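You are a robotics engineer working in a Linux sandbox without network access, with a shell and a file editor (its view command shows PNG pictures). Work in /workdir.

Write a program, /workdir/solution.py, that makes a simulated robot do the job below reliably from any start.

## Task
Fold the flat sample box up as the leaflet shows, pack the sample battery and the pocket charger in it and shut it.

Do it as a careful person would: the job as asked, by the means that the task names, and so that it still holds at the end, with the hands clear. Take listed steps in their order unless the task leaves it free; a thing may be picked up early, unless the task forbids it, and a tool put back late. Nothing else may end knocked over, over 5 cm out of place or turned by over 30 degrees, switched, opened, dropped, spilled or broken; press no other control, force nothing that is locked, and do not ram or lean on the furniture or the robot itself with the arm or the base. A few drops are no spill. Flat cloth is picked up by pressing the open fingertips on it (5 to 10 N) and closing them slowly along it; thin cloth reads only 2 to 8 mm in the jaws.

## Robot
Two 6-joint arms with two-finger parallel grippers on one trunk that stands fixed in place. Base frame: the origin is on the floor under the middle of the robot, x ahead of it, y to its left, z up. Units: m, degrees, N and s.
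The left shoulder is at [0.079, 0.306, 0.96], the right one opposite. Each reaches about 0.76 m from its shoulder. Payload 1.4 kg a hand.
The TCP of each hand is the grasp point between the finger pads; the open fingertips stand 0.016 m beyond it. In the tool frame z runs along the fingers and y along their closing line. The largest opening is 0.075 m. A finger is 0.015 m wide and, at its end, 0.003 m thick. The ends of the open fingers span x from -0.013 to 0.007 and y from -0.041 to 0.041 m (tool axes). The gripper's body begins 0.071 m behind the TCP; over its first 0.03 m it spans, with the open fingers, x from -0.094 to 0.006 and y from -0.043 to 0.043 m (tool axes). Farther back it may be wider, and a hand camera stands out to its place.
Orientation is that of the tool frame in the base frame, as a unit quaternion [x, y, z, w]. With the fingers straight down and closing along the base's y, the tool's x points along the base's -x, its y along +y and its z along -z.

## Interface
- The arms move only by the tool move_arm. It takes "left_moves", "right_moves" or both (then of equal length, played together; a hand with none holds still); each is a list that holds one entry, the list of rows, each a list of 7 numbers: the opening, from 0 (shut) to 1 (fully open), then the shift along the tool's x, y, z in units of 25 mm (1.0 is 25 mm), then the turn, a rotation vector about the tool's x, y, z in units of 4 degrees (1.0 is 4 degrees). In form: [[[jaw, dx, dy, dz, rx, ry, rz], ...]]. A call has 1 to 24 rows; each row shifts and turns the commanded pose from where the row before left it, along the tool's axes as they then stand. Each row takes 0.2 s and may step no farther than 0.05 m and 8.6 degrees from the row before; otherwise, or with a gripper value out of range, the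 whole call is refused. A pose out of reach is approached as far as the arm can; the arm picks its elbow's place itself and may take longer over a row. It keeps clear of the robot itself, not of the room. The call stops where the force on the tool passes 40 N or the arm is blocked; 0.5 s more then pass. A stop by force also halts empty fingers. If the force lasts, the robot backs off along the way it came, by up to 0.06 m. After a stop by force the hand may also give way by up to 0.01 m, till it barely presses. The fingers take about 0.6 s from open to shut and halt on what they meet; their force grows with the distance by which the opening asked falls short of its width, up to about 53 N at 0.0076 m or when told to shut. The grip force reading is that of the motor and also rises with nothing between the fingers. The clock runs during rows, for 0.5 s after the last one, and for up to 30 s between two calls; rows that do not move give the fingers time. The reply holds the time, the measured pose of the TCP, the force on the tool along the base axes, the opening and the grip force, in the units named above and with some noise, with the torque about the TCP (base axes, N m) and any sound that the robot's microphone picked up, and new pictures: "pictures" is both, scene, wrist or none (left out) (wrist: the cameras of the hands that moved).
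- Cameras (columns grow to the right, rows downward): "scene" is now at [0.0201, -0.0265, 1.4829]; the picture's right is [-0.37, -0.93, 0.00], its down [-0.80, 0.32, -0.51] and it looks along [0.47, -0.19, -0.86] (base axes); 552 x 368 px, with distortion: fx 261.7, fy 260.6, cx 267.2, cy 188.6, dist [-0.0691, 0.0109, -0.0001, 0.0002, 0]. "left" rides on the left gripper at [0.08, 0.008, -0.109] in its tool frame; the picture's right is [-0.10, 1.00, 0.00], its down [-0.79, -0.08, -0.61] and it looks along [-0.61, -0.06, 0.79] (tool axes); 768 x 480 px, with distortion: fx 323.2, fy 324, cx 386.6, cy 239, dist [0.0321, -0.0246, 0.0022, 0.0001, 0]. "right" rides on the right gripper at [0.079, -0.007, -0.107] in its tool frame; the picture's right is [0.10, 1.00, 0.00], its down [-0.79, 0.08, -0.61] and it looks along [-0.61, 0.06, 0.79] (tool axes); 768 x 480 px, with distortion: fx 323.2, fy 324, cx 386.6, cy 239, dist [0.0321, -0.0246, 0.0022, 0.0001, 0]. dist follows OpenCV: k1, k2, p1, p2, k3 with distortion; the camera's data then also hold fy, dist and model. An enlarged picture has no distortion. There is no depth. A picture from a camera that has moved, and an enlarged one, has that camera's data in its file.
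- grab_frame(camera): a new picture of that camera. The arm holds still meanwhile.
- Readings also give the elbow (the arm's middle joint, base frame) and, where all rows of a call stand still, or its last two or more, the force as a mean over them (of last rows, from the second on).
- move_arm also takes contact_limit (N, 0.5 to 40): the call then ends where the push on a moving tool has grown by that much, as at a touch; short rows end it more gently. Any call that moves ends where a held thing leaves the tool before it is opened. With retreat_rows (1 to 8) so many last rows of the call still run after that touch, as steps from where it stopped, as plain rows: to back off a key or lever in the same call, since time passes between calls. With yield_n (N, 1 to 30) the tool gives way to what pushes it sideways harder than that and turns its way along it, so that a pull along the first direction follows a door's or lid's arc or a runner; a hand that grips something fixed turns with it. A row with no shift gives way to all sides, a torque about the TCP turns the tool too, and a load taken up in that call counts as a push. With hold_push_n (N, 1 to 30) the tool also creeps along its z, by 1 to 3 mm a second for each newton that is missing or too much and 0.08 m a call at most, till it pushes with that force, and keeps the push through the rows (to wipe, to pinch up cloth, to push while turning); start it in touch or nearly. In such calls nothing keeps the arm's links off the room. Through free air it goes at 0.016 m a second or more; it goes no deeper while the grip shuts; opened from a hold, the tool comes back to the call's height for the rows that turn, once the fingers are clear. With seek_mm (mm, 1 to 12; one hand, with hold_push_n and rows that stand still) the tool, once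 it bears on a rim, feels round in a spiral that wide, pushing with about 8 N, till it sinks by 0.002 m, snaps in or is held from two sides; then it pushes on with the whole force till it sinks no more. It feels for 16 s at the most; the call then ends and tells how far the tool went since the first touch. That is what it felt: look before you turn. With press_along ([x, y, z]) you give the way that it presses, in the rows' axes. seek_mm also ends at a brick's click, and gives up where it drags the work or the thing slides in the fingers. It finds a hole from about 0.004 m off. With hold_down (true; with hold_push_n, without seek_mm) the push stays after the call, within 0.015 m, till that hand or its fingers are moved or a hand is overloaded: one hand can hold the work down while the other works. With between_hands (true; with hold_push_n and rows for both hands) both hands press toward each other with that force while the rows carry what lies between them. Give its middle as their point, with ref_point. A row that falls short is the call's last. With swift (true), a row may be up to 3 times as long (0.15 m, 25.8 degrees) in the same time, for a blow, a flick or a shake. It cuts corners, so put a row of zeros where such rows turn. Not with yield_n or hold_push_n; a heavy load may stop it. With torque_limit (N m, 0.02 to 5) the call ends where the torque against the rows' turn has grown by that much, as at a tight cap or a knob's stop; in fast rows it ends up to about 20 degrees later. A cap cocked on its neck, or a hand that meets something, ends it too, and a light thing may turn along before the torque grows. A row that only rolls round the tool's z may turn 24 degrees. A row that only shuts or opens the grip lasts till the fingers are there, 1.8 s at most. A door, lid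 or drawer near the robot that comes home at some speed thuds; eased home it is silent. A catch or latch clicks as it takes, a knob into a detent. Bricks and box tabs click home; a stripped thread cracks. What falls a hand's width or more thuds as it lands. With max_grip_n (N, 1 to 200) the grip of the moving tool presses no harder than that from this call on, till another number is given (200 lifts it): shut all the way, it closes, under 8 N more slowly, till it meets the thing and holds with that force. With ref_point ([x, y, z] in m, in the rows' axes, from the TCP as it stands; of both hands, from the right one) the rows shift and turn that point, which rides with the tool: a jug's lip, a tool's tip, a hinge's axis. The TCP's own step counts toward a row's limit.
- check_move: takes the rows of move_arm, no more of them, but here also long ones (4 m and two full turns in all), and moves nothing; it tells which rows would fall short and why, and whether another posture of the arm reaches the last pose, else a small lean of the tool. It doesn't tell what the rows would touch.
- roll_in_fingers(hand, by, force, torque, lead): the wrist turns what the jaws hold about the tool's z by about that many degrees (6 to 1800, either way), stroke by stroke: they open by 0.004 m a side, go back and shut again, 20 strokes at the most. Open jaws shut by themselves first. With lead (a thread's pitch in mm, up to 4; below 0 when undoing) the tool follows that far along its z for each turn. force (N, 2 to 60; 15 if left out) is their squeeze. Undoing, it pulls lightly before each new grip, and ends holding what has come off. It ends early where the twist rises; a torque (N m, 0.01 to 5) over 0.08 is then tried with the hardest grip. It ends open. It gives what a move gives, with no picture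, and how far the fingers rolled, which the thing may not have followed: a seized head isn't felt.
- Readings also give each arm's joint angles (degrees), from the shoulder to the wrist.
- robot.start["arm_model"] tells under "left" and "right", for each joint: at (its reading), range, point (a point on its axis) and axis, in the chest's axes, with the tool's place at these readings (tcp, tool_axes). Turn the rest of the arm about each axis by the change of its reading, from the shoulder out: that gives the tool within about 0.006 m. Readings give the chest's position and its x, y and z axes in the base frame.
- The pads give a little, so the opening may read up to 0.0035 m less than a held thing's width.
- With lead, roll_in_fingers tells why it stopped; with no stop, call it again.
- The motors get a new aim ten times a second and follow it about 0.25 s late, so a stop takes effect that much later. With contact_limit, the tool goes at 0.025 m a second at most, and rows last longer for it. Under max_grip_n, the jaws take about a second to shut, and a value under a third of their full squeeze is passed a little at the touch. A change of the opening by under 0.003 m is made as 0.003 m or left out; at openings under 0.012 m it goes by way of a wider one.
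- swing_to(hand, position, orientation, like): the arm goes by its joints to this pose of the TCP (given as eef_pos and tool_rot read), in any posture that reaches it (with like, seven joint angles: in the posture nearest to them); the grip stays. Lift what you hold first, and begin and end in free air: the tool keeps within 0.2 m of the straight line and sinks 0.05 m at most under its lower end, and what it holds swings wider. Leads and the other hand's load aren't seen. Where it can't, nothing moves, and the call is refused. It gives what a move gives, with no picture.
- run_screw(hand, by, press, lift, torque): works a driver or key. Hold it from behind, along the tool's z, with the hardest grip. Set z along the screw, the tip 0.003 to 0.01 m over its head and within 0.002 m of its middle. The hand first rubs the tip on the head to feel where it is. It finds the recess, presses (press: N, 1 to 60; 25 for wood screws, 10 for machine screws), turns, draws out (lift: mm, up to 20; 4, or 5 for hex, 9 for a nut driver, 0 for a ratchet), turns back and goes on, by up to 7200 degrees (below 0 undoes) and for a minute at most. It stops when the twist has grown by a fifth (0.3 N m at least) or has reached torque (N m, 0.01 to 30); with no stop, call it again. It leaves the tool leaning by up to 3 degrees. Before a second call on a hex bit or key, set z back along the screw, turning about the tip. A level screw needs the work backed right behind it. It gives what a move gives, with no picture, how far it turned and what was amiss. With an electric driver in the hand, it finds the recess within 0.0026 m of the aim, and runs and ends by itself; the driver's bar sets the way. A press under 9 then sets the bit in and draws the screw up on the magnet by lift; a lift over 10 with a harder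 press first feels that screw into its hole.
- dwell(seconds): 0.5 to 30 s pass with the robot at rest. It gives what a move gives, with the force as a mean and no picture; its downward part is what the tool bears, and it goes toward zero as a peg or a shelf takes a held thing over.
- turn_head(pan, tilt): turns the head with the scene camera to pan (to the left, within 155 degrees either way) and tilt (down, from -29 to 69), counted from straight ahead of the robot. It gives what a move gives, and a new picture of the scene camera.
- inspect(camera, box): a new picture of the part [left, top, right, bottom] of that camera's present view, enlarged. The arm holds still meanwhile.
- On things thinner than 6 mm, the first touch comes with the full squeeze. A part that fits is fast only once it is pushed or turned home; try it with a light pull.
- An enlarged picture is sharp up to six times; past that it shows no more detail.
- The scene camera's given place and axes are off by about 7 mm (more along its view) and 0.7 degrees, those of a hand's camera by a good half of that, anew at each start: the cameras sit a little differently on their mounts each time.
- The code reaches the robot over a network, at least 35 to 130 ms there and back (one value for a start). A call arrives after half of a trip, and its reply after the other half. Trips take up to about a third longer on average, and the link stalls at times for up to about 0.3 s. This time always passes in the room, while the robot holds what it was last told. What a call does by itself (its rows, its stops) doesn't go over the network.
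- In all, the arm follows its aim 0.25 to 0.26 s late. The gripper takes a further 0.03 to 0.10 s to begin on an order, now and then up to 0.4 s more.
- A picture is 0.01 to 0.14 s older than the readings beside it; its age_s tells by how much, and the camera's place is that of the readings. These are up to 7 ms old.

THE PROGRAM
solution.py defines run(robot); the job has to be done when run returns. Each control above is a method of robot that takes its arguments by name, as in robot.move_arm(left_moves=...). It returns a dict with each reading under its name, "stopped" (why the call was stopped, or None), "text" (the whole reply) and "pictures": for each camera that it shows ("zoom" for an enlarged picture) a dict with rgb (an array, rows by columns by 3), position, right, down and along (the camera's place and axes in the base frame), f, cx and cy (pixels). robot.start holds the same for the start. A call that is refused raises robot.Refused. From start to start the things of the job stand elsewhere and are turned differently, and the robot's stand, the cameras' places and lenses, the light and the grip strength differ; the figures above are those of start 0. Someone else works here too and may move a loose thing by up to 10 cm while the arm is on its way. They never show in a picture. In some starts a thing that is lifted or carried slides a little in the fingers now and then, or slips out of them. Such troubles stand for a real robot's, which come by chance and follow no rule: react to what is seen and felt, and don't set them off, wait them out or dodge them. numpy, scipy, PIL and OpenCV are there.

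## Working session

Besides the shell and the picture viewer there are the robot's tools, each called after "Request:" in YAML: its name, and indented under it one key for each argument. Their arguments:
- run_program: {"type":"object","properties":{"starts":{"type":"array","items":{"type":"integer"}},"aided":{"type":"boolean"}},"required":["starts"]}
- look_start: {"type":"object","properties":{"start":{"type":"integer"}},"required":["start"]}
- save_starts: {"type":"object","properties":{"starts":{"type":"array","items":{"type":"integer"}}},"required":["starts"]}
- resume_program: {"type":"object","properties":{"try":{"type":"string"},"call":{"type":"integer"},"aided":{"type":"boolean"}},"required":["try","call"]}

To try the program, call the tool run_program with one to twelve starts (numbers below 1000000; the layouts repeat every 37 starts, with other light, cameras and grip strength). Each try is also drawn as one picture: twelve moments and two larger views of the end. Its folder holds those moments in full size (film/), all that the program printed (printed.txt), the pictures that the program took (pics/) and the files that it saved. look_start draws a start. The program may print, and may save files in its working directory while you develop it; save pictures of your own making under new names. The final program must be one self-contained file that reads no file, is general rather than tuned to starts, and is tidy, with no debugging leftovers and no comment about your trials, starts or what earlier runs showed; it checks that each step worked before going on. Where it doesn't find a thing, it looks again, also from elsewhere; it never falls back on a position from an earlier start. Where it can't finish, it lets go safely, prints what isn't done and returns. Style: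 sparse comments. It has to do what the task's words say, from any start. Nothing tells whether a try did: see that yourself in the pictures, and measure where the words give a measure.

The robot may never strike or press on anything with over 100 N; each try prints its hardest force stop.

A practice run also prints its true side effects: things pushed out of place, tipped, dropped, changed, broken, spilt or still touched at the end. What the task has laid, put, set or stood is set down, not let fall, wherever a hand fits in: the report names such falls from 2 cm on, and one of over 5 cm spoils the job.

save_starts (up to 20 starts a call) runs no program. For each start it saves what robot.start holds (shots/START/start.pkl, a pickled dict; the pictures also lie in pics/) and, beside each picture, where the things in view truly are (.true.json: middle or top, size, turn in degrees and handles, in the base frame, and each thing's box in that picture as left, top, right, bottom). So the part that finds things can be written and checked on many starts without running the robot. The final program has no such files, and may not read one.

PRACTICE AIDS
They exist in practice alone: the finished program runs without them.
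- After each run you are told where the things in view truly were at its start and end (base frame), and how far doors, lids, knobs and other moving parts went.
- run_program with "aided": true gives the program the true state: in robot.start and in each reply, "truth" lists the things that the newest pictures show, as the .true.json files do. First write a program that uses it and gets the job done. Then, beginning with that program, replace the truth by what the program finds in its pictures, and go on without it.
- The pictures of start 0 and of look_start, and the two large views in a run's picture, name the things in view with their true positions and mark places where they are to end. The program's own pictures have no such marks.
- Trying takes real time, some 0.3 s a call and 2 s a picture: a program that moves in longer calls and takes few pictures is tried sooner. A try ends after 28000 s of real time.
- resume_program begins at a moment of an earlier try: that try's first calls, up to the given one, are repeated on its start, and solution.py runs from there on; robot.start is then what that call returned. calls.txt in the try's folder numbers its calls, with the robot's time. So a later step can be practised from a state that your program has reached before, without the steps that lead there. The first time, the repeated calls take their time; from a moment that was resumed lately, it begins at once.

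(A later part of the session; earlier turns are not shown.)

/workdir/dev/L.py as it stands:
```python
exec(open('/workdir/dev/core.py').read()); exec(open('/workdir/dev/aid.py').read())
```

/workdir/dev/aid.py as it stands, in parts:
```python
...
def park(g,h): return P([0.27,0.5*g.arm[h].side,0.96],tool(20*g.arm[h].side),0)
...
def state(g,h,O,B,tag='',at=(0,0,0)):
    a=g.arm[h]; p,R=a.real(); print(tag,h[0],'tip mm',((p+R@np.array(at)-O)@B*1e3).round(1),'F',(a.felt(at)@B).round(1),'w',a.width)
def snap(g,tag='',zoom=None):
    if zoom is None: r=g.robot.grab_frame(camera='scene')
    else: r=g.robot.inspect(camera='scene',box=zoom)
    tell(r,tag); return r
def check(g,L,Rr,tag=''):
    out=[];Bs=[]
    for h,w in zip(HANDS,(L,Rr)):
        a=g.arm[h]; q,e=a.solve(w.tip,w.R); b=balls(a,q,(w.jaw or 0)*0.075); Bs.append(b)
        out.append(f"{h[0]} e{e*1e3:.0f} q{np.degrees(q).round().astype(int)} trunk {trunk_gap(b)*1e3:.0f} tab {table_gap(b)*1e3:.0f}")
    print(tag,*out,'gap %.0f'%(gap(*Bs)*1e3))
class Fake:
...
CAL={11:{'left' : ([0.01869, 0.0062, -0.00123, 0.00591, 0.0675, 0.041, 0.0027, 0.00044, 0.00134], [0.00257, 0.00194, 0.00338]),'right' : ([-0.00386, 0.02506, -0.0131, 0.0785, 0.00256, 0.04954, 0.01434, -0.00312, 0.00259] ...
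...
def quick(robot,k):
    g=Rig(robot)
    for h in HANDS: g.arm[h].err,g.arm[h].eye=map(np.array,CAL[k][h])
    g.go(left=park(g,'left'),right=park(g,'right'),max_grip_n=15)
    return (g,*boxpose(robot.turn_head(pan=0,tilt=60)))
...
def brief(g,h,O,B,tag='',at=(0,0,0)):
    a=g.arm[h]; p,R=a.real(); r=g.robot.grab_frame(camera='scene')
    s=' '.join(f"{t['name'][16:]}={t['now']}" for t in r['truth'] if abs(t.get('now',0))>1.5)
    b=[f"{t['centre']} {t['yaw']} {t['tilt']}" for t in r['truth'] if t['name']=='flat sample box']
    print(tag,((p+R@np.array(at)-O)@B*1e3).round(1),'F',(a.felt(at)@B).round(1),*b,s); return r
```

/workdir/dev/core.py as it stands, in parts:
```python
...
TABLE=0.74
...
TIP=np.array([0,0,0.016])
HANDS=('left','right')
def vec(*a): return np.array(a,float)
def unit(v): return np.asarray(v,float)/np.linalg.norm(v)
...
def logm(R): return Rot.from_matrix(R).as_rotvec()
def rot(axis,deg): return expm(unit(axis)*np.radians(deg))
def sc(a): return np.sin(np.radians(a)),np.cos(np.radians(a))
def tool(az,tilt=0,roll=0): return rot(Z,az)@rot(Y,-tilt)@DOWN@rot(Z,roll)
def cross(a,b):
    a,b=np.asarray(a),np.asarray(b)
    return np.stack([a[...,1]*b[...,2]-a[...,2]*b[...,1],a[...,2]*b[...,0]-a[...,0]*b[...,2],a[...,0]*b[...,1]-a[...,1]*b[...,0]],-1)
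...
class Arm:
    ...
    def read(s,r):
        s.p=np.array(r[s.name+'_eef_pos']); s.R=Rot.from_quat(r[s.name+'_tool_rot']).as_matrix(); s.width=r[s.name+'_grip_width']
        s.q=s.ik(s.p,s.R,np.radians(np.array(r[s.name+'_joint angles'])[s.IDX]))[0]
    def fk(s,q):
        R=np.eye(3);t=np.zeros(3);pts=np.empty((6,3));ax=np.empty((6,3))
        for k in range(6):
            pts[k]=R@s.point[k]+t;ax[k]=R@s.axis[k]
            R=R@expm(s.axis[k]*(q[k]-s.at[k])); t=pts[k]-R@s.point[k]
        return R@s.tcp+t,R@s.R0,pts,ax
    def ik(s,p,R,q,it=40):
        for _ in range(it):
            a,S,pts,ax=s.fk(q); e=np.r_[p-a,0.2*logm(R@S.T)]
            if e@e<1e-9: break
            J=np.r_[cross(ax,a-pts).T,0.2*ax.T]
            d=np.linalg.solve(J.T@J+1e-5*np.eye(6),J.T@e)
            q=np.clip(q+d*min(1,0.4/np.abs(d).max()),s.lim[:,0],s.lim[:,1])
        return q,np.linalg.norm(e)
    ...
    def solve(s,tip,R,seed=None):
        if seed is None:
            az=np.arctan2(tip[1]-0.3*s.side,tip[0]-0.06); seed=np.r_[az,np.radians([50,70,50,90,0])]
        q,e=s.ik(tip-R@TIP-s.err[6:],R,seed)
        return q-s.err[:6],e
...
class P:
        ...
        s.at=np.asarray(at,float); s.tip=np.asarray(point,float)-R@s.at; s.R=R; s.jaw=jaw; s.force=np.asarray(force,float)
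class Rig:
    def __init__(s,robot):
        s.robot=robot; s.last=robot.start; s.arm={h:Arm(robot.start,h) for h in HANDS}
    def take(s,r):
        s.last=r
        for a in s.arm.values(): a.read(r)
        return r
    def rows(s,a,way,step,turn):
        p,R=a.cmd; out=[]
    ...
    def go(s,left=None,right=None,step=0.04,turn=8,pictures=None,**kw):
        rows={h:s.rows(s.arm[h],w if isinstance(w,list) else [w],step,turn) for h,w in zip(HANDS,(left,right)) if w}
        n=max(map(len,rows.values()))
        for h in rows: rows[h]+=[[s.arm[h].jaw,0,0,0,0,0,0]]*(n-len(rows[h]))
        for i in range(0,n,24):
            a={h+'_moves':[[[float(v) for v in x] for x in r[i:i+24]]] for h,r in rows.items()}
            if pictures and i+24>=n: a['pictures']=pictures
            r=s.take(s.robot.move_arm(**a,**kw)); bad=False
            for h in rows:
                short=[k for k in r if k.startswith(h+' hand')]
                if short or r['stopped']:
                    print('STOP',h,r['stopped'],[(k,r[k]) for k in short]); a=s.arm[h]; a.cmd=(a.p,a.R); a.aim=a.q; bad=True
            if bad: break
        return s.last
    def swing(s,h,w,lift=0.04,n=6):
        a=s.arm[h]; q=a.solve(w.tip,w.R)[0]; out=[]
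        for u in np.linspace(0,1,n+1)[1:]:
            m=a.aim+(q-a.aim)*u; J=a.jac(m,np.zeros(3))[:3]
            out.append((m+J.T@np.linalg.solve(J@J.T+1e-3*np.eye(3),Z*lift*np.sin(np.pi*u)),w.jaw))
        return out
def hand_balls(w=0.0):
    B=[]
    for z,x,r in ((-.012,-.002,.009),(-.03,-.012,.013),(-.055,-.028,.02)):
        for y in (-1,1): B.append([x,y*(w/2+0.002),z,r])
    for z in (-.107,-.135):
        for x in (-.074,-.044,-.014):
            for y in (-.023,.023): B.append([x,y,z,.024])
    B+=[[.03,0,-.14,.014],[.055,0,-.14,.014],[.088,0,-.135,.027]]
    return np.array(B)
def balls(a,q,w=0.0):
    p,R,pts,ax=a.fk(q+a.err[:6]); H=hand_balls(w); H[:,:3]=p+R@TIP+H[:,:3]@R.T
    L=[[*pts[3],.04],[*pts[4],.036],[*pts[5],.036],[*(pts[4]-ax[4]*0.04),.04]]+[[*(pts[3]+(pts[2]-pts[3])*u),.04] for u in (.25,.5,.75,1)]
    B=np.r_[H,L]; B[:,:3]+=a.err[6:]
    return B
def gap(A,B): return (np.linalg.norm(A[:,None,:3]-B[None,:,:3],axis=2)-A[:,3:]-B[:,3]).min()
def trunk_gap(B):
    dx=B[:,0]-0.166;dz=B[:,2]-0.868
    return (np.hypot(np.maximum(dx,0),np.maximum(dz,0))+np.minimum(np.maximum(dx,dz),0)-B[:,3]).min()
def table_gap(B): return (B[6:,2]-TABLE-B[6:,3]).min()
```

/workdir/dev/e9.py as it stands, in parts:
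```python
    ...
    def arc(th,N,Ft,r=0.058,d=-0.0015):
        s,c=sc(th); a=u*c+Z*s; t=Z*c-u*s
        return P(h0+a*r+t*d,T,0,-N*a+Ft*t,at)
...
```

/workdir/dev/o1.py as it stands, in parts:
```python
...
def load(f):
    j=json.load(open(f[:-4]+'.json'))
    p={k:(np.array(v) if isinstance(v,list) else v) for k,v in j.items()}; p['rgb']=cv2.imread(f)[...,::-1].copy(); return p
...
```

```bash
cd /workdir
cd dev && python3 - <<'E'
s=open('core.py').read()
s=s.replace("            if bad: break\n","            if bad: raise Stop\n").replace("class Rig:","class Stop(Exception): pass\nclass Rig:")
open('core.py','w').write(s)
E
cat > e10.py <<'E'
def side_paths(O,B,sx,y0=-0.025):
    u=B@vec(sx,0,0); e=B[:,1]; h0=O+B@vec(0.0865*sx,y0,0.0015)
    def lift(th,rock,yaw,H,V,ramp=6,out=0,up=0,deep=0,w=1.0):
        R=rot(np.cross(u,Z),-ramp)@B@rot(Z,yaw*sx)@tool(90,rock)
        at=vec(-0.0075,0.0375*w*np.sign(u@R[:,1]),0)
        s,c=sc(th); a=u*c+Z*s; t=Z*c-u*s
        return P(h0+a*(0.058-deep)-t*0.0015+u*out+Z*up,R,w,-H*u+V*Z,at)
    T=B@tool(-90,28); hat=vec(0.0075,0,0); p=O+B@vec(-0.03*sx,0.02,0.003)
    def hold(f,press=15,up=0): return P(p+Z*up,T,0.8,vec(0,0,-press)+f*u,hat)
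    return lift,hold
def run(robot):
    g,O,B=quick(robot,5); L,Rr=g.arm['left'],g.arm['right']
    lift,hold=side_paths(O,B,1); Y0=9
    def say(tag,w): brief(g,'right',O,B,tag,w.at)
    try:
        g.go(left=g.swing('left',hold(0,0,0.03)),right=g.swing('right',lift(0,-3,Y0,0,0,out=0.008,up=0.03),0.08))
        w=lift(0,-3,Y0,0,-3,out=0.008)
        g.go(left=[hold(0,0),hold(0),hold(0)],right=[lift(0,-3,Y0,0,0,out=0.008),w],step=0.02); say('down',w)
        w=lift(0,-3,Y0,7,-1)
        g.go(left=[hold(2),hold(4),hold(4)],right=[lift(0,-3,Y0,3,-2),w,w],step=0.02); say('push',w)
        for a in ((5,0,Y0,7,3),(10,25,Y0,7,3),(12,25,-Y0,7,3),(25,25,-Y0,7,3),(40,30,-Y0,7,1),(55,35,-Y0,6,0),(70,35,-Y0,5,0)):
            w=lift(*a); g.go(left=[hold(4)],right=[w],step=0.01,turn=5); say(a,w)
        g.go(left=[hold(0)],right=[lift(60,35,0,0,0),lift(20,35,0,0,0,out=0.005)],step=0.02); say('released',w)
    except Stop: snap(g,'stopped')
    state(g,'left',O,B)
E
cat > o2.py <<'E'
from L import *
exec(open('e10.py').read())
g=Rig(Fake(5))
for h in HANDS: g.arm[h].err,g.arm[h].eye=map(np.array,CAL[5][h])
O=vec(0.386,-0.048,0.74);B=np.eye(3)
for sx in (1,-1):
  lift,hold=side_paths(O,B,sx)
  for a in ((0,-3,9,7,0),(10,25,9,7,3),(12,25,-9,7,3),(40,30,-9,7,1),(70,35,-9,5,0),(118,35,-9,5,0)):
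    w=lift(*a); check(g,hold(0),w,a)
    c=lambda x,s:((w.tip+w.R@(w.at*[x,s,1])-O)*1e3).round(1)
    if a[0]<20: print('   C1',c(1,1),'C2',c(-1,1),'inner',c(1,-1),c(-1,-1))
E
python3 o2.py
```

```text
(0, -3, 9, 7, 0) l e0 q[ 45  39 106  11  68 -38] trunk 138 tab 57 r e0 q[ 31  73  39  72  90 -69] trunk 176 tab 81 gap 35
   C1 [144.5 -25.    0. ] C2 [146.9 -39.8   0.5] inner [ 70.8 -36.7   7.7] [ 73.2 -51.5   8.3]
(10, 25, 9, 7, 3) l e0 q[ 45  39 106  11  68 -38] trunk 138 tab 57 r e0 q[ 21  60  64  55  64 -77] trunk 222 tab 66 gap 52
   C1 [143.9 -25.   10.1] C2 [145.3 -38.4   3.6] inner [ 70.2 -36.7  17.8] [ 71.7 -50.2  11.3]
(12, 25, -9, 7, 3) l e0 q[ 45  39 106  11  68 -38] trunk 138 tab 57 r e0 q[ 23  55  73  42  67 -56] trunk 232 tab 73 gap 39
   C1 [143.5 -25.   12.1] C2 [140.8 -38.4   6. ] inner [ 69.9 -13.3  19.8] [ 67.1 -26.7  13.8]
(40, 30, -9, 7, 1) l e0 q[ 45  39 106  11  68 -38] trunk 138 tab 57 r e0 q[ 22  48  81  38  63 -55] trunk 248 tab 86 gap 34
(70, 35, -9, 5, 0) l e0 q[ 45  39 106  11  68 -38] trunk 138 tab 57 r e0 q[ 22  39  93  31  59 -54] trunk 236 tab 90 gap 8
(118, 35, -9, 5, 0) l e0 q[ 45  39 106  11  68 -38] trunk 138 tab 57 r e0 q[ 25  31 108  23  60 -51] trunk 189 tab 88 gap -12
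(0, -3, 9, 7, 0) l e0 q[ 39  46  91  20  66 -43] trunk 198 tab 57 r e0 q[ 53  33 118  27  97 -29] trunk 52 tab 81 gap 23
   C1 [-144.5  -25.     0. ] C2 [-146.9  -39.8    0.5] inner [-70.8 -36.7   7.7] [-73.2 -51.5   8.3]
(10, 25, 9, 7, 3) l e0 q[ 39  46  91  20  66 -43] trunk 198 tab 57 r e0 q[ 44  16 145  -7  80 -37] trunk 46 tab 66 gap 51
   C1 [-143.9  -25.    10.1] C2 [-145.3  -38.4    3.6] inner [-70.2 -36.7  17.8] [-71.7 -50.2  11.3]
(12, 25, -9, 7, 3) l e0 q[ 39  46  91  20  66 -43] trunk 198 tab 57 r e0 q[ 44  19 139   2  74 -55] trunk 49 tab 73 gap 33
   C1 [-143.5  -25.    12.1] C2 [-140.8  -38.4    6. ] inner [-69.9 -13.3  19.8] [-67.1 -26.7  13.8]
(40, 30, -9, 7, 1) l e0 q[ 39  46  91  20  66 -43] trunk 198 tab 57 r e0 q[ 39  14 138   6  69 -59] trunk 62 tab 86 gap 34
(70, 35, -9, 5, 0) l e0 q[ 39  46  91  20  66 -43] trunk 198 tab 57 r e0 q[ 33  14 134   9  62 -63] trunk 87 tab 90 gap 8
(118, 35, -9, 5, 0) l e0 q[ 39  46  91  20  66 -43] trunk 198 tab 57 r e0 q[ 29  22 123  15  61 -68] trunk 134 tab 88 gap -12
```

```bash
cd /workdir && cat dev/core.py dev/aid.py dev/e10.py > solution.py
```

```text
(no output)
```

Request:
run_program:
  starts: [5]
  aided: true

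```text
start 5: the program ran to its end; ended at 19 s after 17 calls; force stops 0; side effects: sb box is still touched; sb box right side is still touched; picture: runs/023_start5/film.png
truly, at the start (base frame, m): flat sample box middle [0.386, -0.048, 0.741], turned 0.0 degrees; sample battery middle [0.291, 0.3, 0.748], turned 130.0 degrees; flat sample box inside top [0.386, -0.047, 0.743], turned 0.0 degrees; pocket charger middle [0.467, -0.303, 0.749], turned -81.0 degrees; flat sample box left lid wing middle [0.282, 0.141, 0.741], turned to 0.0 degrees (shut 90.0, open 0.0); flat sample box lid middle [0.386, 0.138, 0.741], turned to -0.0 degrees (shut 90.0, open 0.0); flat sample box left back ear middle [0.27, 0.044, 0.741], turned to 0.0 degrees (shut 90.0, open 0.0); flat sample box lid flap middle [0.386, 0.224, 0.741], turned to -0.0 degrees (shut 90.0, open 0.0); flat sample box back wall middle [0.386, 0.047, 0.741], turned to -0.0 degrees (shut 90.0, open 0.0); flat sample box right lid wing middle [0.489, 0.141, 0.741], turned to 0.0 degrees (shut 90.0, open 0.0); flat sample box left side middle [0.27, -0.049, 0.741], turned to -0.0 degrees (shut 90.0, open 0.0); flat sample box right back ear middle [0.501, 0.044, 0.741], turned to 0.0 degrees (shut 90.0, open 0.0); flat sample box right side middle [0.502, -0.048, 0.741], turned to -0.0 degrees (shut 90.0, open 0.0); flat sample box left front ear middle [0.271, -0.141, 0.741], turned to -0.0 degrees (shut 90.0, open 0.0); flat sample box front wall middle [0.386, -0.144, 0.741], turned to -0.0 degrees (shut 90.0, open 0.0); flat sample box inner wall middle [0.386, -0.208, 0.741], turned to -0.0 degrees (shut 90.0, open 0.0)
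truly, at the end (base frame, m): flat sample box middle [0.386, -0.048, 0.741], turned 0.0 degrees; sample battery middle [0.291, 0.3, 0.748], turned 130.0 degrees; flat sample box inside top [0.386, -0.047, 0.743], turned 0.0 degrees; pocket charger middle [0.467, -0.303, 0.749], turned -81.0 degrees; flat sample box right side middle [0.497, -0.049, 0.757], turned to 31.2 degrees (shut 90.0, open 0.0); flat sample box right front ear middle [0.497, -0.141, 0.757], turned to 0.0 degrees (shut 90.0, open 0.0); flat sample box back wall middle [0.386, 0.047, 0.741], turned to 0.0 degrees (shut 90.0, open 0.0); flat sample box left side middle [0.27, -0.048, 0.742], turned to 0.0 degrees (shut 90.0, open 0.0); flat sample box left back ear middle [0.27, 0.044, 0.742], turned to 0.0 degrees (shut 90.0, open 0.0); flat sample box front wall middle [0.386, -0.144, 0.742], turned to -0.0 degrees (shut 90.0, open 0.0); flat sample box right back ear middle [0.497, 0.044, 0.757], turned to 0.0 degrees (shut 90.0, open 0.0); flat sample box wall top middle [0.386, -0.177, 0.742], turned to -0.0 degrees (shut 90.0, open 0.0); flat sample box left front ear middle [0.27, -0.141, 0.742], turned to -0.0 degrees (shut 90.0, open 0.0); flat sample box inner wall middle [0.386, -0.209, 0.742], turned to -0.0 degrees (shut 90.0, open 0.0); flat sample box lid middle [0.386, 0.138, 0.742], turned to -0.0 degrees (shut 90.0, open 0.0); flat sample box left lid wing middle [0.283, 0.141, 0.741], turned to 0.0 degrees (shut 90.0, open 0.0)
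truly, parts that move: flat sample box left lid wing turns from 90 (shut) to 0 (open) degrees: 0 at the start, 0 to 0 on the way, 0 at the end; flat sample box lid turns from 90 (shut) to 0 (open) degrees: -0 at the start, -0 to -0 on the way, -0 at the end; flat sample box left back ear turns from 90 (shut) to 0 (open) degrees: 0 at the start, 0 to 0 on the way, 0 at the end; flat sample box lid flap turns from 90 (shut) to 0 (open) degrees: -0 at the start, -0 to -0 on the way, -0 at the end; flat sample box back wall turns from 90 (shut) to 0 (open) degrees: -0 at the start, -0 to -0 on the way, 0 at the end; flat sample box right lid wing turns from 90 (shut) to 0 (open) degrees: 0 at the start, 0 to 0 on the way, 0 at the end; flat sample box left side turns from 90 (shut) to 0 (open) degrees: -0 at the start, -0 to -0 on the way, 0 at the end; flat sample box right back ear turns from 90 (shut) to 0 (open) degrees: 0 at the start, 0 to 0 on the way, 0 at the end
down [150.7 -25.5  -0.5] F [ 0.3  0.1 -3. ] [0.386, -0.048, 0.741] 0.0 0 
push [139.6 -24.7  -0.7] F [-5.8 -0.3 -1.3] [0.386, -0.048, 0.741] 0.0 0 
(5, 0, 9, 7, 3) [139.  -25.2   6.3] F [-6.5  0.4  2.2] [0.386, -0.048, 0.741] 0.0 0 right side=6.8
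(10, 25, 9, 7, 3) [139.5 -24.7  11.7] F [-6.1  0.5  2. ] [0.386, -0.048, 0.741] 0.0 0 right side=10.3
(12, 25, -9, 7, 3) [141.5 -24.4  12.6] F [-6.4 -0.4  2.5] [0.386, -0.048, 0.741] 0.0 0 right side=11.9
(25, 25, -9, 7, 3) [137.6 -24.7  25. ] F [-6.3 -0.3  2.5] [0.386, -0.048, 0.741] 0.0 0 right side=24.7
STOP right None [('right hand out of reach, approached as far as the arm can', 'row 1 (row 1: the arm would meet the other arm; short by 0.004 m and 1.0 degrees)')]
  T stopped box [0.386, -0.048, 0.741] yaw 0.0 tilt 0; right side=31.2
 l tip mm [-30.5  19.2   4.4] F [  3.9  -1.3 -15.4] w 0.0595
```

```bash
cd /workdir
cat > dev/e11.py <<'E'
def run(robot):
    import pickle
    g=Rig(robot); g.go(left=park(g,'left'),right=park(g,'right'))
    rng=np.random.default_rng(0); out=[]
    def row(j,p,R,t,S): return [float(v) for v in (j,*(R.T@(t-p)/0.025),*(np.degrees(logm(R.T@S))/4))]
    def pose(a,t):
        for _ in range(50):
            R=tool(-a.side*rng.uniform(-20,130),rng.uniform(0,75),rng.uniform(-180,180)); q,e=a.solve(t,R)
            if e<1e-3 and np.all(q>a.lim[:,0]+0.1) and np.all(q<a.lim[:,1]-0.1) and abs(q[5])<1.75: return R,q
    n=0
    while len(out)<900 and n<9000:
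        n+=1; h,o=HANDS[::rng.choice([1,-1])]; a,b=g.arm[h],g.arm[o]
        t=vec(rng.uniform(0.3,0.5),rng.uniform(-0.1,0.1),rng.uniform(0.8,0.9)); d=unit(rng.normal(size=3)*[1,1,0.6]+Y*b.side*0.7)
        pa,pb=pose(a,t),pose(b,t+d*0.1)
        if not pa or not pb: continue
        ja,jb=rng.choice([0,1]),rng.choice([0,1]); A=balls(a,pa[1],ja*.075); gs=[]
        for r in np.arange(-0.04,0.22,0.02):
            q,e=b.solve(t+d*r,pb[0],pb[1]); Bb=balls(b,q,jb*.075); gs.append((r,gap(A,Bb),e,trunk_gap(Bb)))
        gs=np.array(gs); k=np.nonzero(gs[:,1]<-0.015)[0]; m=np.nonzero(gs[:,1]<0.04)[0]
        if not len(k) or m[-1]+1>=len(gs): continue
        i0,i1=k[-1],m[-1]+1
        if gs[i0:i1+1,2].max()>1e-3 or gs[i0:i1+1,3].min()<0.03 or trunk_gap(A)<0.03: continue
        ta=t-pa[0]@TIP; t1=t+d*gs[i1,0]-pb[0]@TIP; t0=t+d*gs[i0,0]-pb[0]@TIP
        mv={h+'_moves':[[row(ja,*a.cmd,ta,pa[0]),[float(ja),0,0,0,0,0,0]]],o+'_moves':[[row(jb,*b.cmd,t1,pb[0]),row(jb,t1,pb[0],t0,pb[0])]]}
        try: r=robot.check_move(**mv)
        except robot.Refused as x: print(x); continue
        out.append(dict(h=h,ta=ta,Ra=pa[0],qa=pa[1],ja=ja,t1=t1,t0=t0,Rb=pb[0],qb=pb[1],jb=jb,text=r['text']))
    pickle.dump(out,open('meet.pkl','wb')); print(n,len(out))
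    for x in out[:4]: print(x['text'][:500])
E
cat dev/core.py dev/aid.py dev/e11.py > solution.py
```

```text
(no output)
```

Request:
run_program:
  starts: [5]

```text
start 5: the program ran to its end; ended at 163 s after 901 calls; force stops 0; side effects: none; picture: runs/024_start5/film.png
truly, at the start (base frame, m): flat sample box middle [0.386, -0.048, 0.741], turned 0.0 degrees; sample battery middle [0.291, 0.3, 0.748], turned 130.0 degrees; flat sample box inside top [0.386, -0.047, 0.743], turned 0.0 degrees; pocket charger middle [0.467, -0.303, 0.749], turned -81.0 degrees; flat sample box left lid wing middle [0.282, 0.141, 0.741], turned to 0.0 degrees (shut 90.0, open 0.0); flat sample box lid middle [0.386, 0.138, 0.741], turned to -0.0 degrees (shut 90.0, open 0.0); flat sample box left back ear middle [0.27, 0.044, 0.741], turned to 0.0 degrees (shut 90.0, open 0.0); flat sample box lid flap middle [0.386, 0.224, 0.741], turned to -0.0 degrees (shut 90.0, open 0.0); flat sample box back wall middle [0.386, 0.047, 0.741], turned to -0.0 degrees (shut 90.0, open 0.0); flat sample box right lid wing middle [0.489, 0.141, 0.741], turned to 0.0 degrees (shut 90.0, open 0.0); flat sample box left side middle [0.27, -0.049, 0.741], turned to -0.0 degrees (shut 90.0, open 0.0); flat sample box right back ear middle [0.501, 0.044, 0.741], turned to 0.0 degrees (shut 90.0, open 0.0); flat sample box right side middle [0.502, -0.048, 0.741], turned to -0.0 degrees (shut 90.0, open 0.0); flat sample box left front ear middle [0.271, -0.141, 0.741], turned to -0.0 degrees (shut 90.0, open 0.0); flat sample box front wall middle [0.386, -0.144, 0.741], turned to -0.0 degrees (shut 90.0, open 0.0); flat sample box inner wall middle [0.386, -0.208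, 0.741], turned to -0.0 degrees (shut 90.0, open 0.0)
truly, at the end (base frame, m): flat sample box middle [0.386, -0.048, 0.741], turned 0.0 degrees; sample battery middle [0.291, 0.3, 0.748], turned 130.0 degrees; flat sample box inside top [0.386, -0.047, 0.743], turned 0.0 degrees; pocket charger middle [0.467, -0.303, 0.749], turned -81.0 degrees; flat sample box lid flap middle [0.386, 0.224, 0.741], turned to -0.0 degrees (shut 90.0, open 0.0); flat sample box inner wall middle [0.386, -0.208, 0.741], turned to -0.0 degrees (shut 90.0, open 0.0); flat sample box wall top middle [0.386, -0.177, 0.741], turned to -0.0 degrees (shut 90.0, open 0.0); flat sample box left lid wing middle [0.282, 0.141, 0.741], turned to 0.0 degrees (shut 90.0, open 0.0); flat sample box left front ear middle [0.271, -0.141, 0.741], turned to -0.0 degrees (shut 90.0, open 0.0); flat sample box lid middle [0.386, 0.138, 0.741], turned to -0.0 degrees (shut 90.0, open 0.0); flat sample box front wall middle [0.386, -0.144, 0.741], turned to -0.0 degrees (shut 90.0, open 0.0)
truly, parts that move: flat sample box left lid wing turns from 90 (shut) to 0 (open) degrees: 0 at the start, 0 to 0 on the way, 0 at the end; flat sample box lid turns from 90 (shut) to 0 (open) degrees: -0 at the start, -0 to -0 on the way, -0 at the end; flat sample box left back ear turns from 90 (shut) to 0 (open) degrees: 0 at the start, 0 to 0 on the way, 0 at the end; flat sample box lid flap turns from 90 (shut) to 0 (open) degrees: -0 at the start, -0 to -0 on the way, -0 at the end; flat sample box back wall turns from 90 (shut) to 0 (open) degrees: -0 at the start, -0 to -0 on the way, -0 at the end; flat sample box right lid wing turns from 90 (shut) to 0 (open) degrees: 0 at the start, 0 to 0 on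 the way, 0 at the end; flat sample box left side turns from 90 (shut) to 0 (open) degrees: -0 at the start, -0 to -0 on the way, -0 at the end; flat sample box right back ear turns from 90 (shut) to 0 (open) degrees: 0 at the start, 0 to 0 on the way, 0 at the end
2533 900
every row is in reach
every row is in reach
left hand would fall short: row 2 (row 2: the arm would meet the other arm; short by 0.02 m and 0.0 degrees; another posture of the arm reaches the last pose)
every row is in reach
```

```bash
cd /workdir/dev && cat > o3.py <<'E'
from L import *
import pickle,re,collections
D=pickle.load(open('../runs/024_start5/meet.pkl','rb')); g=Rig(Fake(5))
print(collections.Counter(re.sub(r'[\d.]+ (m|deg)','#',x['text'])[:150] for x in D).most_common(8))
S=[]
for x in D:
    t=x['text']; a=g.arm[x['h']]; b=g.arm['left' if x['h']=='right' else 'right']
    if 'row 1' in t: continue
    u=unit(x['t1']-x['t0'])
    if t.startswith('every'): p,lab=x['t0'],0
    else:
        m=re.search(r'meet the other arm; short by ([\d.]+) m',t)
        if not m: continue
        p,lab=x['t0']+u*float(m[1]),1
    qb=b.ik(p,x['Rb'],x['qb'])[0]
    S.append((a,x['qa'],x['ja'],b,qb,x['jb'],lab,gap(balls(a,x['qa'],x['ja']*.075),balls(b,qb,x['jb']*.075)),np.linalg.norm(p-x['t0'])))
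G=np.array([s[6:] for s in S])
for l in (0,1): print(l,(G[:,0]==l).sum(),np.percentile(G[G[:,0]==l,1],[0,5,25,50,75,95,100])*1e3)
print(np.unique(G[:,2].round(3))[:40])
pickle.dump([(s[0].name,s[1],s[2],s[4],s[5],s[6]) for s in S],open('meet.pkl','wb'))
E
python3 o3.py
```

```text
[('every row is in reach', 666), ('right hand would fall short: row 2 (row 2: the arm would meet the other arm; short by # and #rees; another posture of the arm reaches the last pose)', 116), ('left hand would fall short: row 2 (row 2: the arm would meet the other arm; short by # and #rees; another posture of the arm reaches the last pose)', 115), ('left hand would fall short: row 1 (row 1: joint 4 at its end (1 is at the shoulder); short by # and #rees; another posture of the arm reaches the last', 1), ("right hand would fall short: row 1, 2 (row 1: the arm can't take that pose from this posture; short by # and #rees; another posture of the arm reaches", 1), ('right hand would fall short: row 1 (row 1: the arm would meet the other arm; short by # and #rees; another posture of the arm reaches the last pose)', 1)]
0 666 [-33.3743 -29.1794 -23.7021 -19.8339 -17.1622 -15.3821 -15.0009]
1 231 [-27.2649 -20.9176 -13.8383  -8.2791   2.2293  17.1272  36.275 ]
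[0.    0.003 0.004 0.005 0.006 0.007 0.008 0.009 0.01  0.011 0.012 0.014 0.015 0.016 0.018 0.019 0.02  0.021 0.022 0.023 0.024 0.025 0.026 0.027 0.028 0.029 0.03  0.031 0.032 0.033 0.034 0.035 0.036
 0.037 0.038 0.04  0.041 0.043 0.044 0.045]
```

```bash
cd /workdir/dev && cat > o4.py <<'E'
from L import *
import pickle,collections
S=pickle.load(open('meet.pkl','rb')); g=Rig(Fake(5))
names=['fing']*6+['body']*12+['stalk']*2+['cam','j4','j5','j6','j5b']+['fore']*4
res=collections.defaultdict(lambda:[[],[]])
for h,qa,ja,qb,jb,lab in S:
    a=g.arm[h]; b=g.arm['left' if h=='right' else 'right']
    A=balls(a,qa,ja*.075);B=balls(b,qb,jb*.075)
    M=np.linalg.norm(A[:,None,:3]-B[None,:,:3],axis=2)-A[:,3:]-B[:,3]; i,j=np.unravel_index(M.argmin(),M.shape)
    res[tuple(sorted((names[i],names[j])))][lab].append(M.min()*1e3)
for k,v in sorted(res.items()):
    print(k,len(v[0]),len(v[1]),np.percentile(v[1],[0,50,100]).round() if v[1] else '')
E
python3 o4.py
```

```text
('body', 'body') 181 104 [-27. -10.  34.]
('body', 'cam') 143 11 [-23. -18.   3.]
('body', 'fing') 21 16 [-16.  -1.  17.]
('body', 'j5') 0 13 [-10.  14.  29.]
('body', 'j5b') 5 5 [-8. -3.  2.]
('body', 'stalk') 6 1 [-8. -8. -8.]
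('cam', 'cam') 30 2 [-15. -13. -12.]
('cam', 'fing') 2 1 [-2. -2. -2.]
('cam', 'j4') 0 1 [-11. -11. -11.]
('cam', 'j5') 2 9 [-19.  -8.   7.]
('cam', 'j5b') 9 4 [-21. -16.  -5.]
('cam', 'j6') 2 0 
('cam', 'stalk') 15 3 [-18. -16.  -9.]
('fing', 'fing') 241 18 [-17.  -8.  13.]
('fing', 'j5') 0 1 [36. 36. 36.]
('fore', 'j5') 0 1 [34. 34. 34.]
('fore', 'j5b') 1 2 [-24. -17.  -9.]
('j4', 'j5b') 0 15 [-15.  -5.   7.]
('j5', 'j5b') 4 20 [-14.  -5.  18.]
('j5b', 'j5b') 4 4 [-21. -16.  -2.]
```

```bash
cd /workdir && sed -i 's/len(out)<900 and n<9000/len(out)<2500 and n<25000/; s/default_rng(0)/default_rng(1)/; s/np.arange(-0.04,0.22,0.02)/np.arange(-0.04,0.24,0.015)/; s/k=np.nonzero(gs\[:,1\]<-0.015)\[0\]; m=np.nonzero(gs\[:,1\]<0.04)\[0\]/k=np.nonzero(gs[:,1]<-0.036)[0]; m=np.nonzero(gs[:,1]<0.045)[0]/; s/for x in out\[:4\].*/pass/' dev/e11.py && cat dev/core.py dev/aid.py dev/e11.py > solution.py
```

```text
(no output)
```

Request:
run_program:
  starts: [5]
  aided: true

```text
start 5: the program ran to its end; ended at 661 s after 2501 calls; force stops 0; side effects: none; picture: runs/025_start5/film.png
truly, at the start (base frame, m): flat sample box middle [0.386, -0.048, 0.741], turned 0.0 degrees; sample battery middle [0.291, 0.3, 0.748], turned 130.0 degrees; flat sample box inside top [0.386, -0.047, 0.743], turned 0.0 degrees; pocket charger middle [0.467, -0.303, 0.749], turned -81.0 degrees; flat sample box left lid wing middle [0.282, 0.141, 0.741], turned to 0.0 degrees (shut 90.0, open 0.0); flat sample box lid middle [0.386, 0.138, 0.741], turned to -0.0 degrees (shut 90.0, open 0.0); flat sample box left back ear middle [0.27, 0.044, 0.741], turned to 0.0 degrees (shut 90.0, open 0.0); flat sample box lid flap middle [0.386, 0.224, 0.741],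 turned to -0.0 degrees (shut 90.0, open 0.0); flat sample box back wall middle [0.386, 0.047, 0.741], turned to -0.0 degrees (shut 90.0, open 0.0); flat sample box right lid wing middle [0.489, 0.141, 0.741], turned to 0.0 degrees (shut 90.0, open 0.0); flat sample box left side middle [0.27, -0.049, 0.741], turned to -0.0 degrees (shut 90.0, open 0.0); flat sample box right back ear middle [0.501, 0.044, 0.741], turned to 0.0 degrees (shut 90.0, open 0.0); flat sample box right side middle [0.502, -0.048, 0.741], turned to -0.0 degrees (shut 90.0, open 0.0); flat sample box left front ear middle [0.271, -0.141, 0.741], turned to -0.0 degrees (shut 90.0, open 0.0); flat sample box front wall middle [0.386, -0.144, 0.741], turned to -0.0 degrees (shut 90.0, open 0.0); flat sample box inner wall middle [0.386, -0.208, 0.741], turned to -0.0 degrees (shut 90.0, open 0.0)
truly, at the end (base frame, m): flat sample box middle [0.386, -0.048, 0.741], turned 0.0 degrees; sample battery middle [0.291, 0.3, 0.748], turned 130.0 degrees; flat sample box inside top [0.386, -0.047, 0.743], turned 0.0 degrees; pocket charger middle [0.467, -0.303, 0.749], turned -81.0 degrees; flat sample box lid flap middle [0.386, 0.224, 0.741], turned to -0.0 degrees (shut 90.0, open 0.0); flat sample box inner wall middle [0.386, -0.208, 0.741], turned to -0.0 degrees (shut 90.0, open 0.0); flat sample box wall top middle [0.386, -0.177, 0.741], turned to -0.0 degrees (shut 90.0, open 0.0); flat sample box left lid wing middle [0.282, 0.141, 0.741], turned to 0.0 degrees (shut 90.0, open 0.0); flat sample box left front ear middle [0.271, -0.141, 0.741], turned to -0.0 degrees (shut 90.0, open 0.0); flat sample box lid middle [0.386, 0.138, 0.741], turned to -0.0 degrees (shut 90.0, open 0.0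); flat sample box front wall middle [0.386, -0.144, 0.741], turned to -0.0 degrees (shut 90.0, open 0.0)
truly, parts that move: flat sample box left lid wing turns from 90 (shut) to 0 (open) degrees: 0 at the start, 0 to 0 on the way, 0 at the end; flat sample box lid turns from 90 (shut) to 0 (open) degrees: -0 at the start, -0 to -0 on the way, -0 at the end; flat sample box left back ear turns from 90 (shut) to 0 (open) degrees: 0 at the start, 0 to 0 on the way, 0 at the end; flat sample box lid flap turns from 90 (shut) to 0 (open) degrees: -0 at the start, -0 to -0 on the way, -0 at the end; flat sample box back wall turns from 90 (shut) to 0 (open) degrees: -0 at the start, -0 to -0 on the way, -0 at the end; flat sample box right lid wing turns from 90 (shut) to 0 (open) degrees: 0 at the start, 0 to 0 on the way, 0 at the end; flat sample box left side turns from 90 (shut) to 0 (open) degrees: -0 at the start, -0 to -0 on the way, -0 at the end; flat sample box right back ear turns from 90 (shut) to 0 (open) degrees: 0 at the start, 0 to 0 on the way, 0 at the end
11904 2500
```

```bash
cd /workdir/dev && cat > o5.py <<'E'
from L import *
import pickle,re,sys
from scipy.optimize import minimize
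g=Rig(Fake(5))
D=pickle.load(open('../runs/024_start5/meet.pkl','rb'))+pickle.load(open('../runs/025_start5/meet.pkl','rb'))
def frames(a,q,w):
    p,R,pts,ax=a.fk(q); t=p+R@TIP; f=unit(pts[3]-pts[2]); f=unit(f-ax[3]*(f@ax[3]))
    F=[(t+R[:,1]*w/2,R),(t-R[:,1]*w/2,R*[1,-1,1]),(t,R),(t,R*[1,-1,1]),(pts[4],np.c_[np.cross(ax[4],ax[5]),ax[4],ax[5]]),(pts[3],np.c_[np.cross(ax[3],ax[4]),ax[3],ax[4]]),(pts[3],np.c_[f,ax[3],np.cross(f,ax[3])])]
    return np.array([np.c_[R,o] for o,R in F])
FA=[];FB=[];lab=[]
for x in D:
    t=x['text']; a=g.arm[x['h']]; b=g.arm['left' if x['h']=='right' else 'right']
    if 'row 1' in t: continue
    u=unit(x['t1']-x['t0'])
    if t.startswith('every'): p,l=x['t0'],0
    else:
        m=re.search(r'meet the other arm; short by ([\d.]+) m',t)
        if not m: continue
        p,l=x['t0']+u*float(m[1]),1
    qb=b.ik(p,x['Rb'],x['qb'])[0]; FA.append(frames(a,x['qa'],x['ja']*.075)); FB.append(frames(b,qb,x['jb']*.075)); lab.append(l)
FA,FB,lab=map(np.array,(FA,FB,lab)); print(len(lab),lab.sum())
pickle.dump((FA,FB,lab),open('meetF.pkl','wb'))
a=g.arm['right']; F=frames(a,a.q,0); p,R,pts,ax=a.fk(a.q)
for k in (4,5,6): print(k,[(F[k,:,:3].T@(v-F[k,:,3])).round(3).tolist() for v in (pts[2],pts[3],pts[4],pts[5],p)])
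E
python3 o5.py
```

```text
3375 2217
4 [[0.0, 0.292, -0.069], [0.0, 0.039, -0.074], [0.0, 0.0, 0.0], [-0.0, 0.039, 0.035], [0.026, 0.075, 0.166]]
5 [[-0.005, -0.0, 0.252], [0.0, 0.0, 0.0], [-0.074, -0.0, -0.039], [-0.109, -0.0, -0.0], [-0.24, -0.027, 0.035]]
6 [[-0.252, -0.0, -0.0], [0.0, 0.0, 0.0], [0.038, -0.0, -0.075], [-0.002, -0.0, -0.109], [-0.04, -0.027, -0.24]]
```

```bash
cd /workdir/dev && cat > o6.py <<'E'
import numpy as np,pickle
from scipy.optimize import minimize
np.set_printoptions(precision=4,suppress=True,linewidth=200)
FA,FB,lab=pickle.load(open('meetF.pkl','rb'))
init=[(0,[-.002,.002,-.012,.006]),(0,[-.012,.004,-.03,.01]),(0,[-.028,.006,-.055,.013]),(0,[-.04,.006,-.078,.016]),
 (2,[-.075,.022,-.105,.02]),(2,[-.013,.022,-.105,.02]),(2,[-.044,.02,-.105,.022]),(2,[-.044,.005,-.14,.035]),(2,[-.07,.02,-.135,.02]),(2,[-.018,.02,-.135,.02]),(2,[.04,.003,-.14,.008]),(2,[.088,.01,-.135,.018]),
 (4,[0,.039,.035,.033]),(4,[0,.039,0,.035]),(4,[0,0,0,.033]),(4,[0,.07,0,.02]),
 (5,[0,0,0,.035]),(5,[-.074,0,-.039,.035]),(5,[-.04,0,-.04,.03]),(5,[0,.02,0,.03]),(5,[0,-.02,0,.03]),
 (6,[-.05,0,.03,.035]),(6,[-.11,0,.03,.035]),(6,[-.18,0,.03,.035])]
x0=np.array([v for _,v in init]); idx=[];fr=[]
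for i,(k,_) in enumerate(init):
    for f in ((k,k+1) if k<4 else (k,)): idx.append(i);fr.append(f)
idx=np.array(idx);fr=np.array(fr)
A_,B_=FA[:,fr],FB[:,fr]
def f(x,T,ret=False):
    x=x.reshape(-1,4)/1e3; s=x[idx]; h=np.c_[s[:,:3],np.ones(len(s))]
    A=np.einsum('nkij,kj->nki',A_,h);B=np.einsum('nkij,kj->nki',B_,h)
    d=A[:,:,None]-B[:,None]; n=np.linalg.norm(d,axis=3); M=n-s[:,3][:,None]-s[:,3]
    m=M.min((1,2))
    if ret: return m
    W=np.exp(-(M-m[:,None,None])/T); W/=W.sum((1,2))[:,None,None]; gp=(W*M).sum((1,2))
    r=np.where(lab==1,gp,np.minimum(gp,0))*1e3; L=np.sqrt(1+(r/3)**2); dr=r/9/L
    W=W*dr[:,None,None]; u=d/n[...,None]*W[...,None]
    gs=np.einsum('nkij,nki->kj',A_[...,:3],u.sum(2))-np.einsum('nkij,nki->kj',B_[...,:3],u.sum(1))
    G=np.zeros_like(x); np.add.at(G,idx,np.c_[gs,-W.sum((0,2))-W.sum((0,1))])
    dx=(x-x0)*1e3
    return L.sum()+0.003*(dx**2).sum(),(G+0.006*dx).ravel()
x=x0.ravel()*1e3
for T in (0.003,0.001,0.0003):
    x=minimize(f,x,args=(T,),jac=True,method='L-BFGS-B',options=dict(maxiter=80)).x
    m=f(x,T,True)*1e3; print(np.percentile(m[lab==1],[0,1,5,50,95,99,100]),np.percentile(m[lab==0],[0,1,5]))
for (k,_),v in zip(init,x.reshape(-1,4)): print(k,v.round().astype(int).tolist())
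pickle.dump(x,open('meetx.pkl','wb'))
E
time python3 o6.py
```

```text
[-17.8012  -9.994   -7.4653  -1.6898   4.5731   8.9399  30.9259] [-10.7205  -8.0195  -4.6545]
[-15.8023  -7.9392  -5.1084  -0.0075   6.0626   9.3377  29.906 ] [-10.3678  -6.0178  -3.1093]
[-15.0033  -7.7324  -4.8996   0.1804   6.1325   9.3861  28.7476] [-10.3117  -5.5985  -3.126 ]
0 [-9, 22, -6, 4]
0 [-1, 13, -28, 4]
0 [-61, 8, -30, 3]
0 [-47, 30, -79, 2]
2 [-96, 24, -77, 5]
2 [-7, 40, -93, 5]
2 [-75, 48, -93, 4]
2 [-45, 4, -169, 29]
2 [-92, 11, -128, 4]
2 [-26, 18, -147, 10]
2 [45, 13, -132, 3]
2 [94, 0, -139, 7]
4 [4, 30, 12, 30]
4 [14, 41, -13, 16]
4 [1, 11, -3, 29]
4 [-13, 38, -12, 20]
5 [-17, -3, 2, 49]
5 [-80, 12, -78, 20]
5 [-66, -6, -62, 39]
5 [-11, 15, -9, 35]
5 [19, 0, 6, 47]
6 [-47, -2, 21, 39]
6 [-104, -1, 25, 36]
6 [-196, 15, 21, 55]
real	0m49.635s
user	0m58.854s
sys	0m11.111s
```

```bash
cd /workdir
cd dev && python3 - <<'E'
s=open('core.py').read()
i=s.index('def hand_balls'); j=s.index('def gap(')
new='''FINGER=np.array([[-2,2,-12,4],[-12,2,-30,8],[-28,2,-55,15],[-9,22,-6,4],[-1,13,-28,4],[-61,8,-30,3],[-47,30,-79,2]])/1e3
PALM=np.array([[x,23,z,18] for x in (-74,-44,-14) for z in (-107,-135)]+[[-96,24,-77,5],[-7,40,-93,5],[-75,48,-93,4],[-45,4,-169,29],[-92,11,-128,4],[-26,18,-147,10],[30,0,-140,9],[50,8,-135,8],[88,3,-137,19]])/1e3
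WRIST=np.array([[4,30,12,30],[14,41,-13,16],[1,11,-3,29],[-13,38,-12,20]])/1e3
LINK=np.array([[-17,-3,2,49],[-80,12,-78,20],[-66,-6,-62,39],[-11,15,-9,35],[19,0,6,47],[-74,0,-39,33]])/1e3
FOREARM=np.array([[-47,0,21,39],[-104,0,25,38],[-150,0,23,42],[-196,0,21,55]])/1e3
def balls(a,q,w=0.0):
    p,R,pts,ax=a.fk(q); t=p+R@TIP; f=unit(pts[3]-pts[2]); M=R*[1,-1,1]
    frame=lambda y,z:np.c_[cross(y,z),y,z]
    parts=((FINGER,t+R[:,1]*w/2,R),(FINGER,t-R[:,1]*w/2,M),(PALM,t,R),(PALM,t,M),(WRIST,pts[4],frame(ax[4],ax[5])),(LINK,pts[3],frame(ax[3],ax[4])),(FOREARM,pts[3],frame(ax[3],cross(f,ax[3]))))
    return np.concatenate([np.c_[o+b[:,:3]@S.T,b[:,3]] for b,o,S in parts])
'''
s=s[:i]+new+s[j:]
s=s.replace("B[6:,2]-TABLE-B[6:,3]","B[14:,2]-TABLE-B[14:,3]")
open('core.py','w').write(s)
E
cat > o4.py <<'E'
from L import *
import pickle,re
g=Rig(Fake(5)); G=[]
for x in pickle.load(open('../runs/025_start5/meet.pkl','rb')):
    t=x['text']; a=g.arm[x['h']]; b=g.arm['left' if x['h']=='right' else 'right']
    m=re.search(r'row 2: the arm would meet the other arm; short by ([\d.]+) m',t)
    if not m or 'row 1' in t: continue
    qb=b.ik(x['t0']+unit(x['t1']-x['t0'])*float(m[1]),x['Rb'],x['qb'])[0]
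    G.append(gap(balls(a,x['qa'],x['ja']*.075),balls(b,qb,x['jb']*.075)))
print(np.percentile(G,[0,5,25,50,75,95,99,100])*1e3)
E
python3 o4.py
```

```text
[-31.2788 -22.0915 -15.3333  -9.2671  -2.7768   3.5538   8.4254  20.4003]
```

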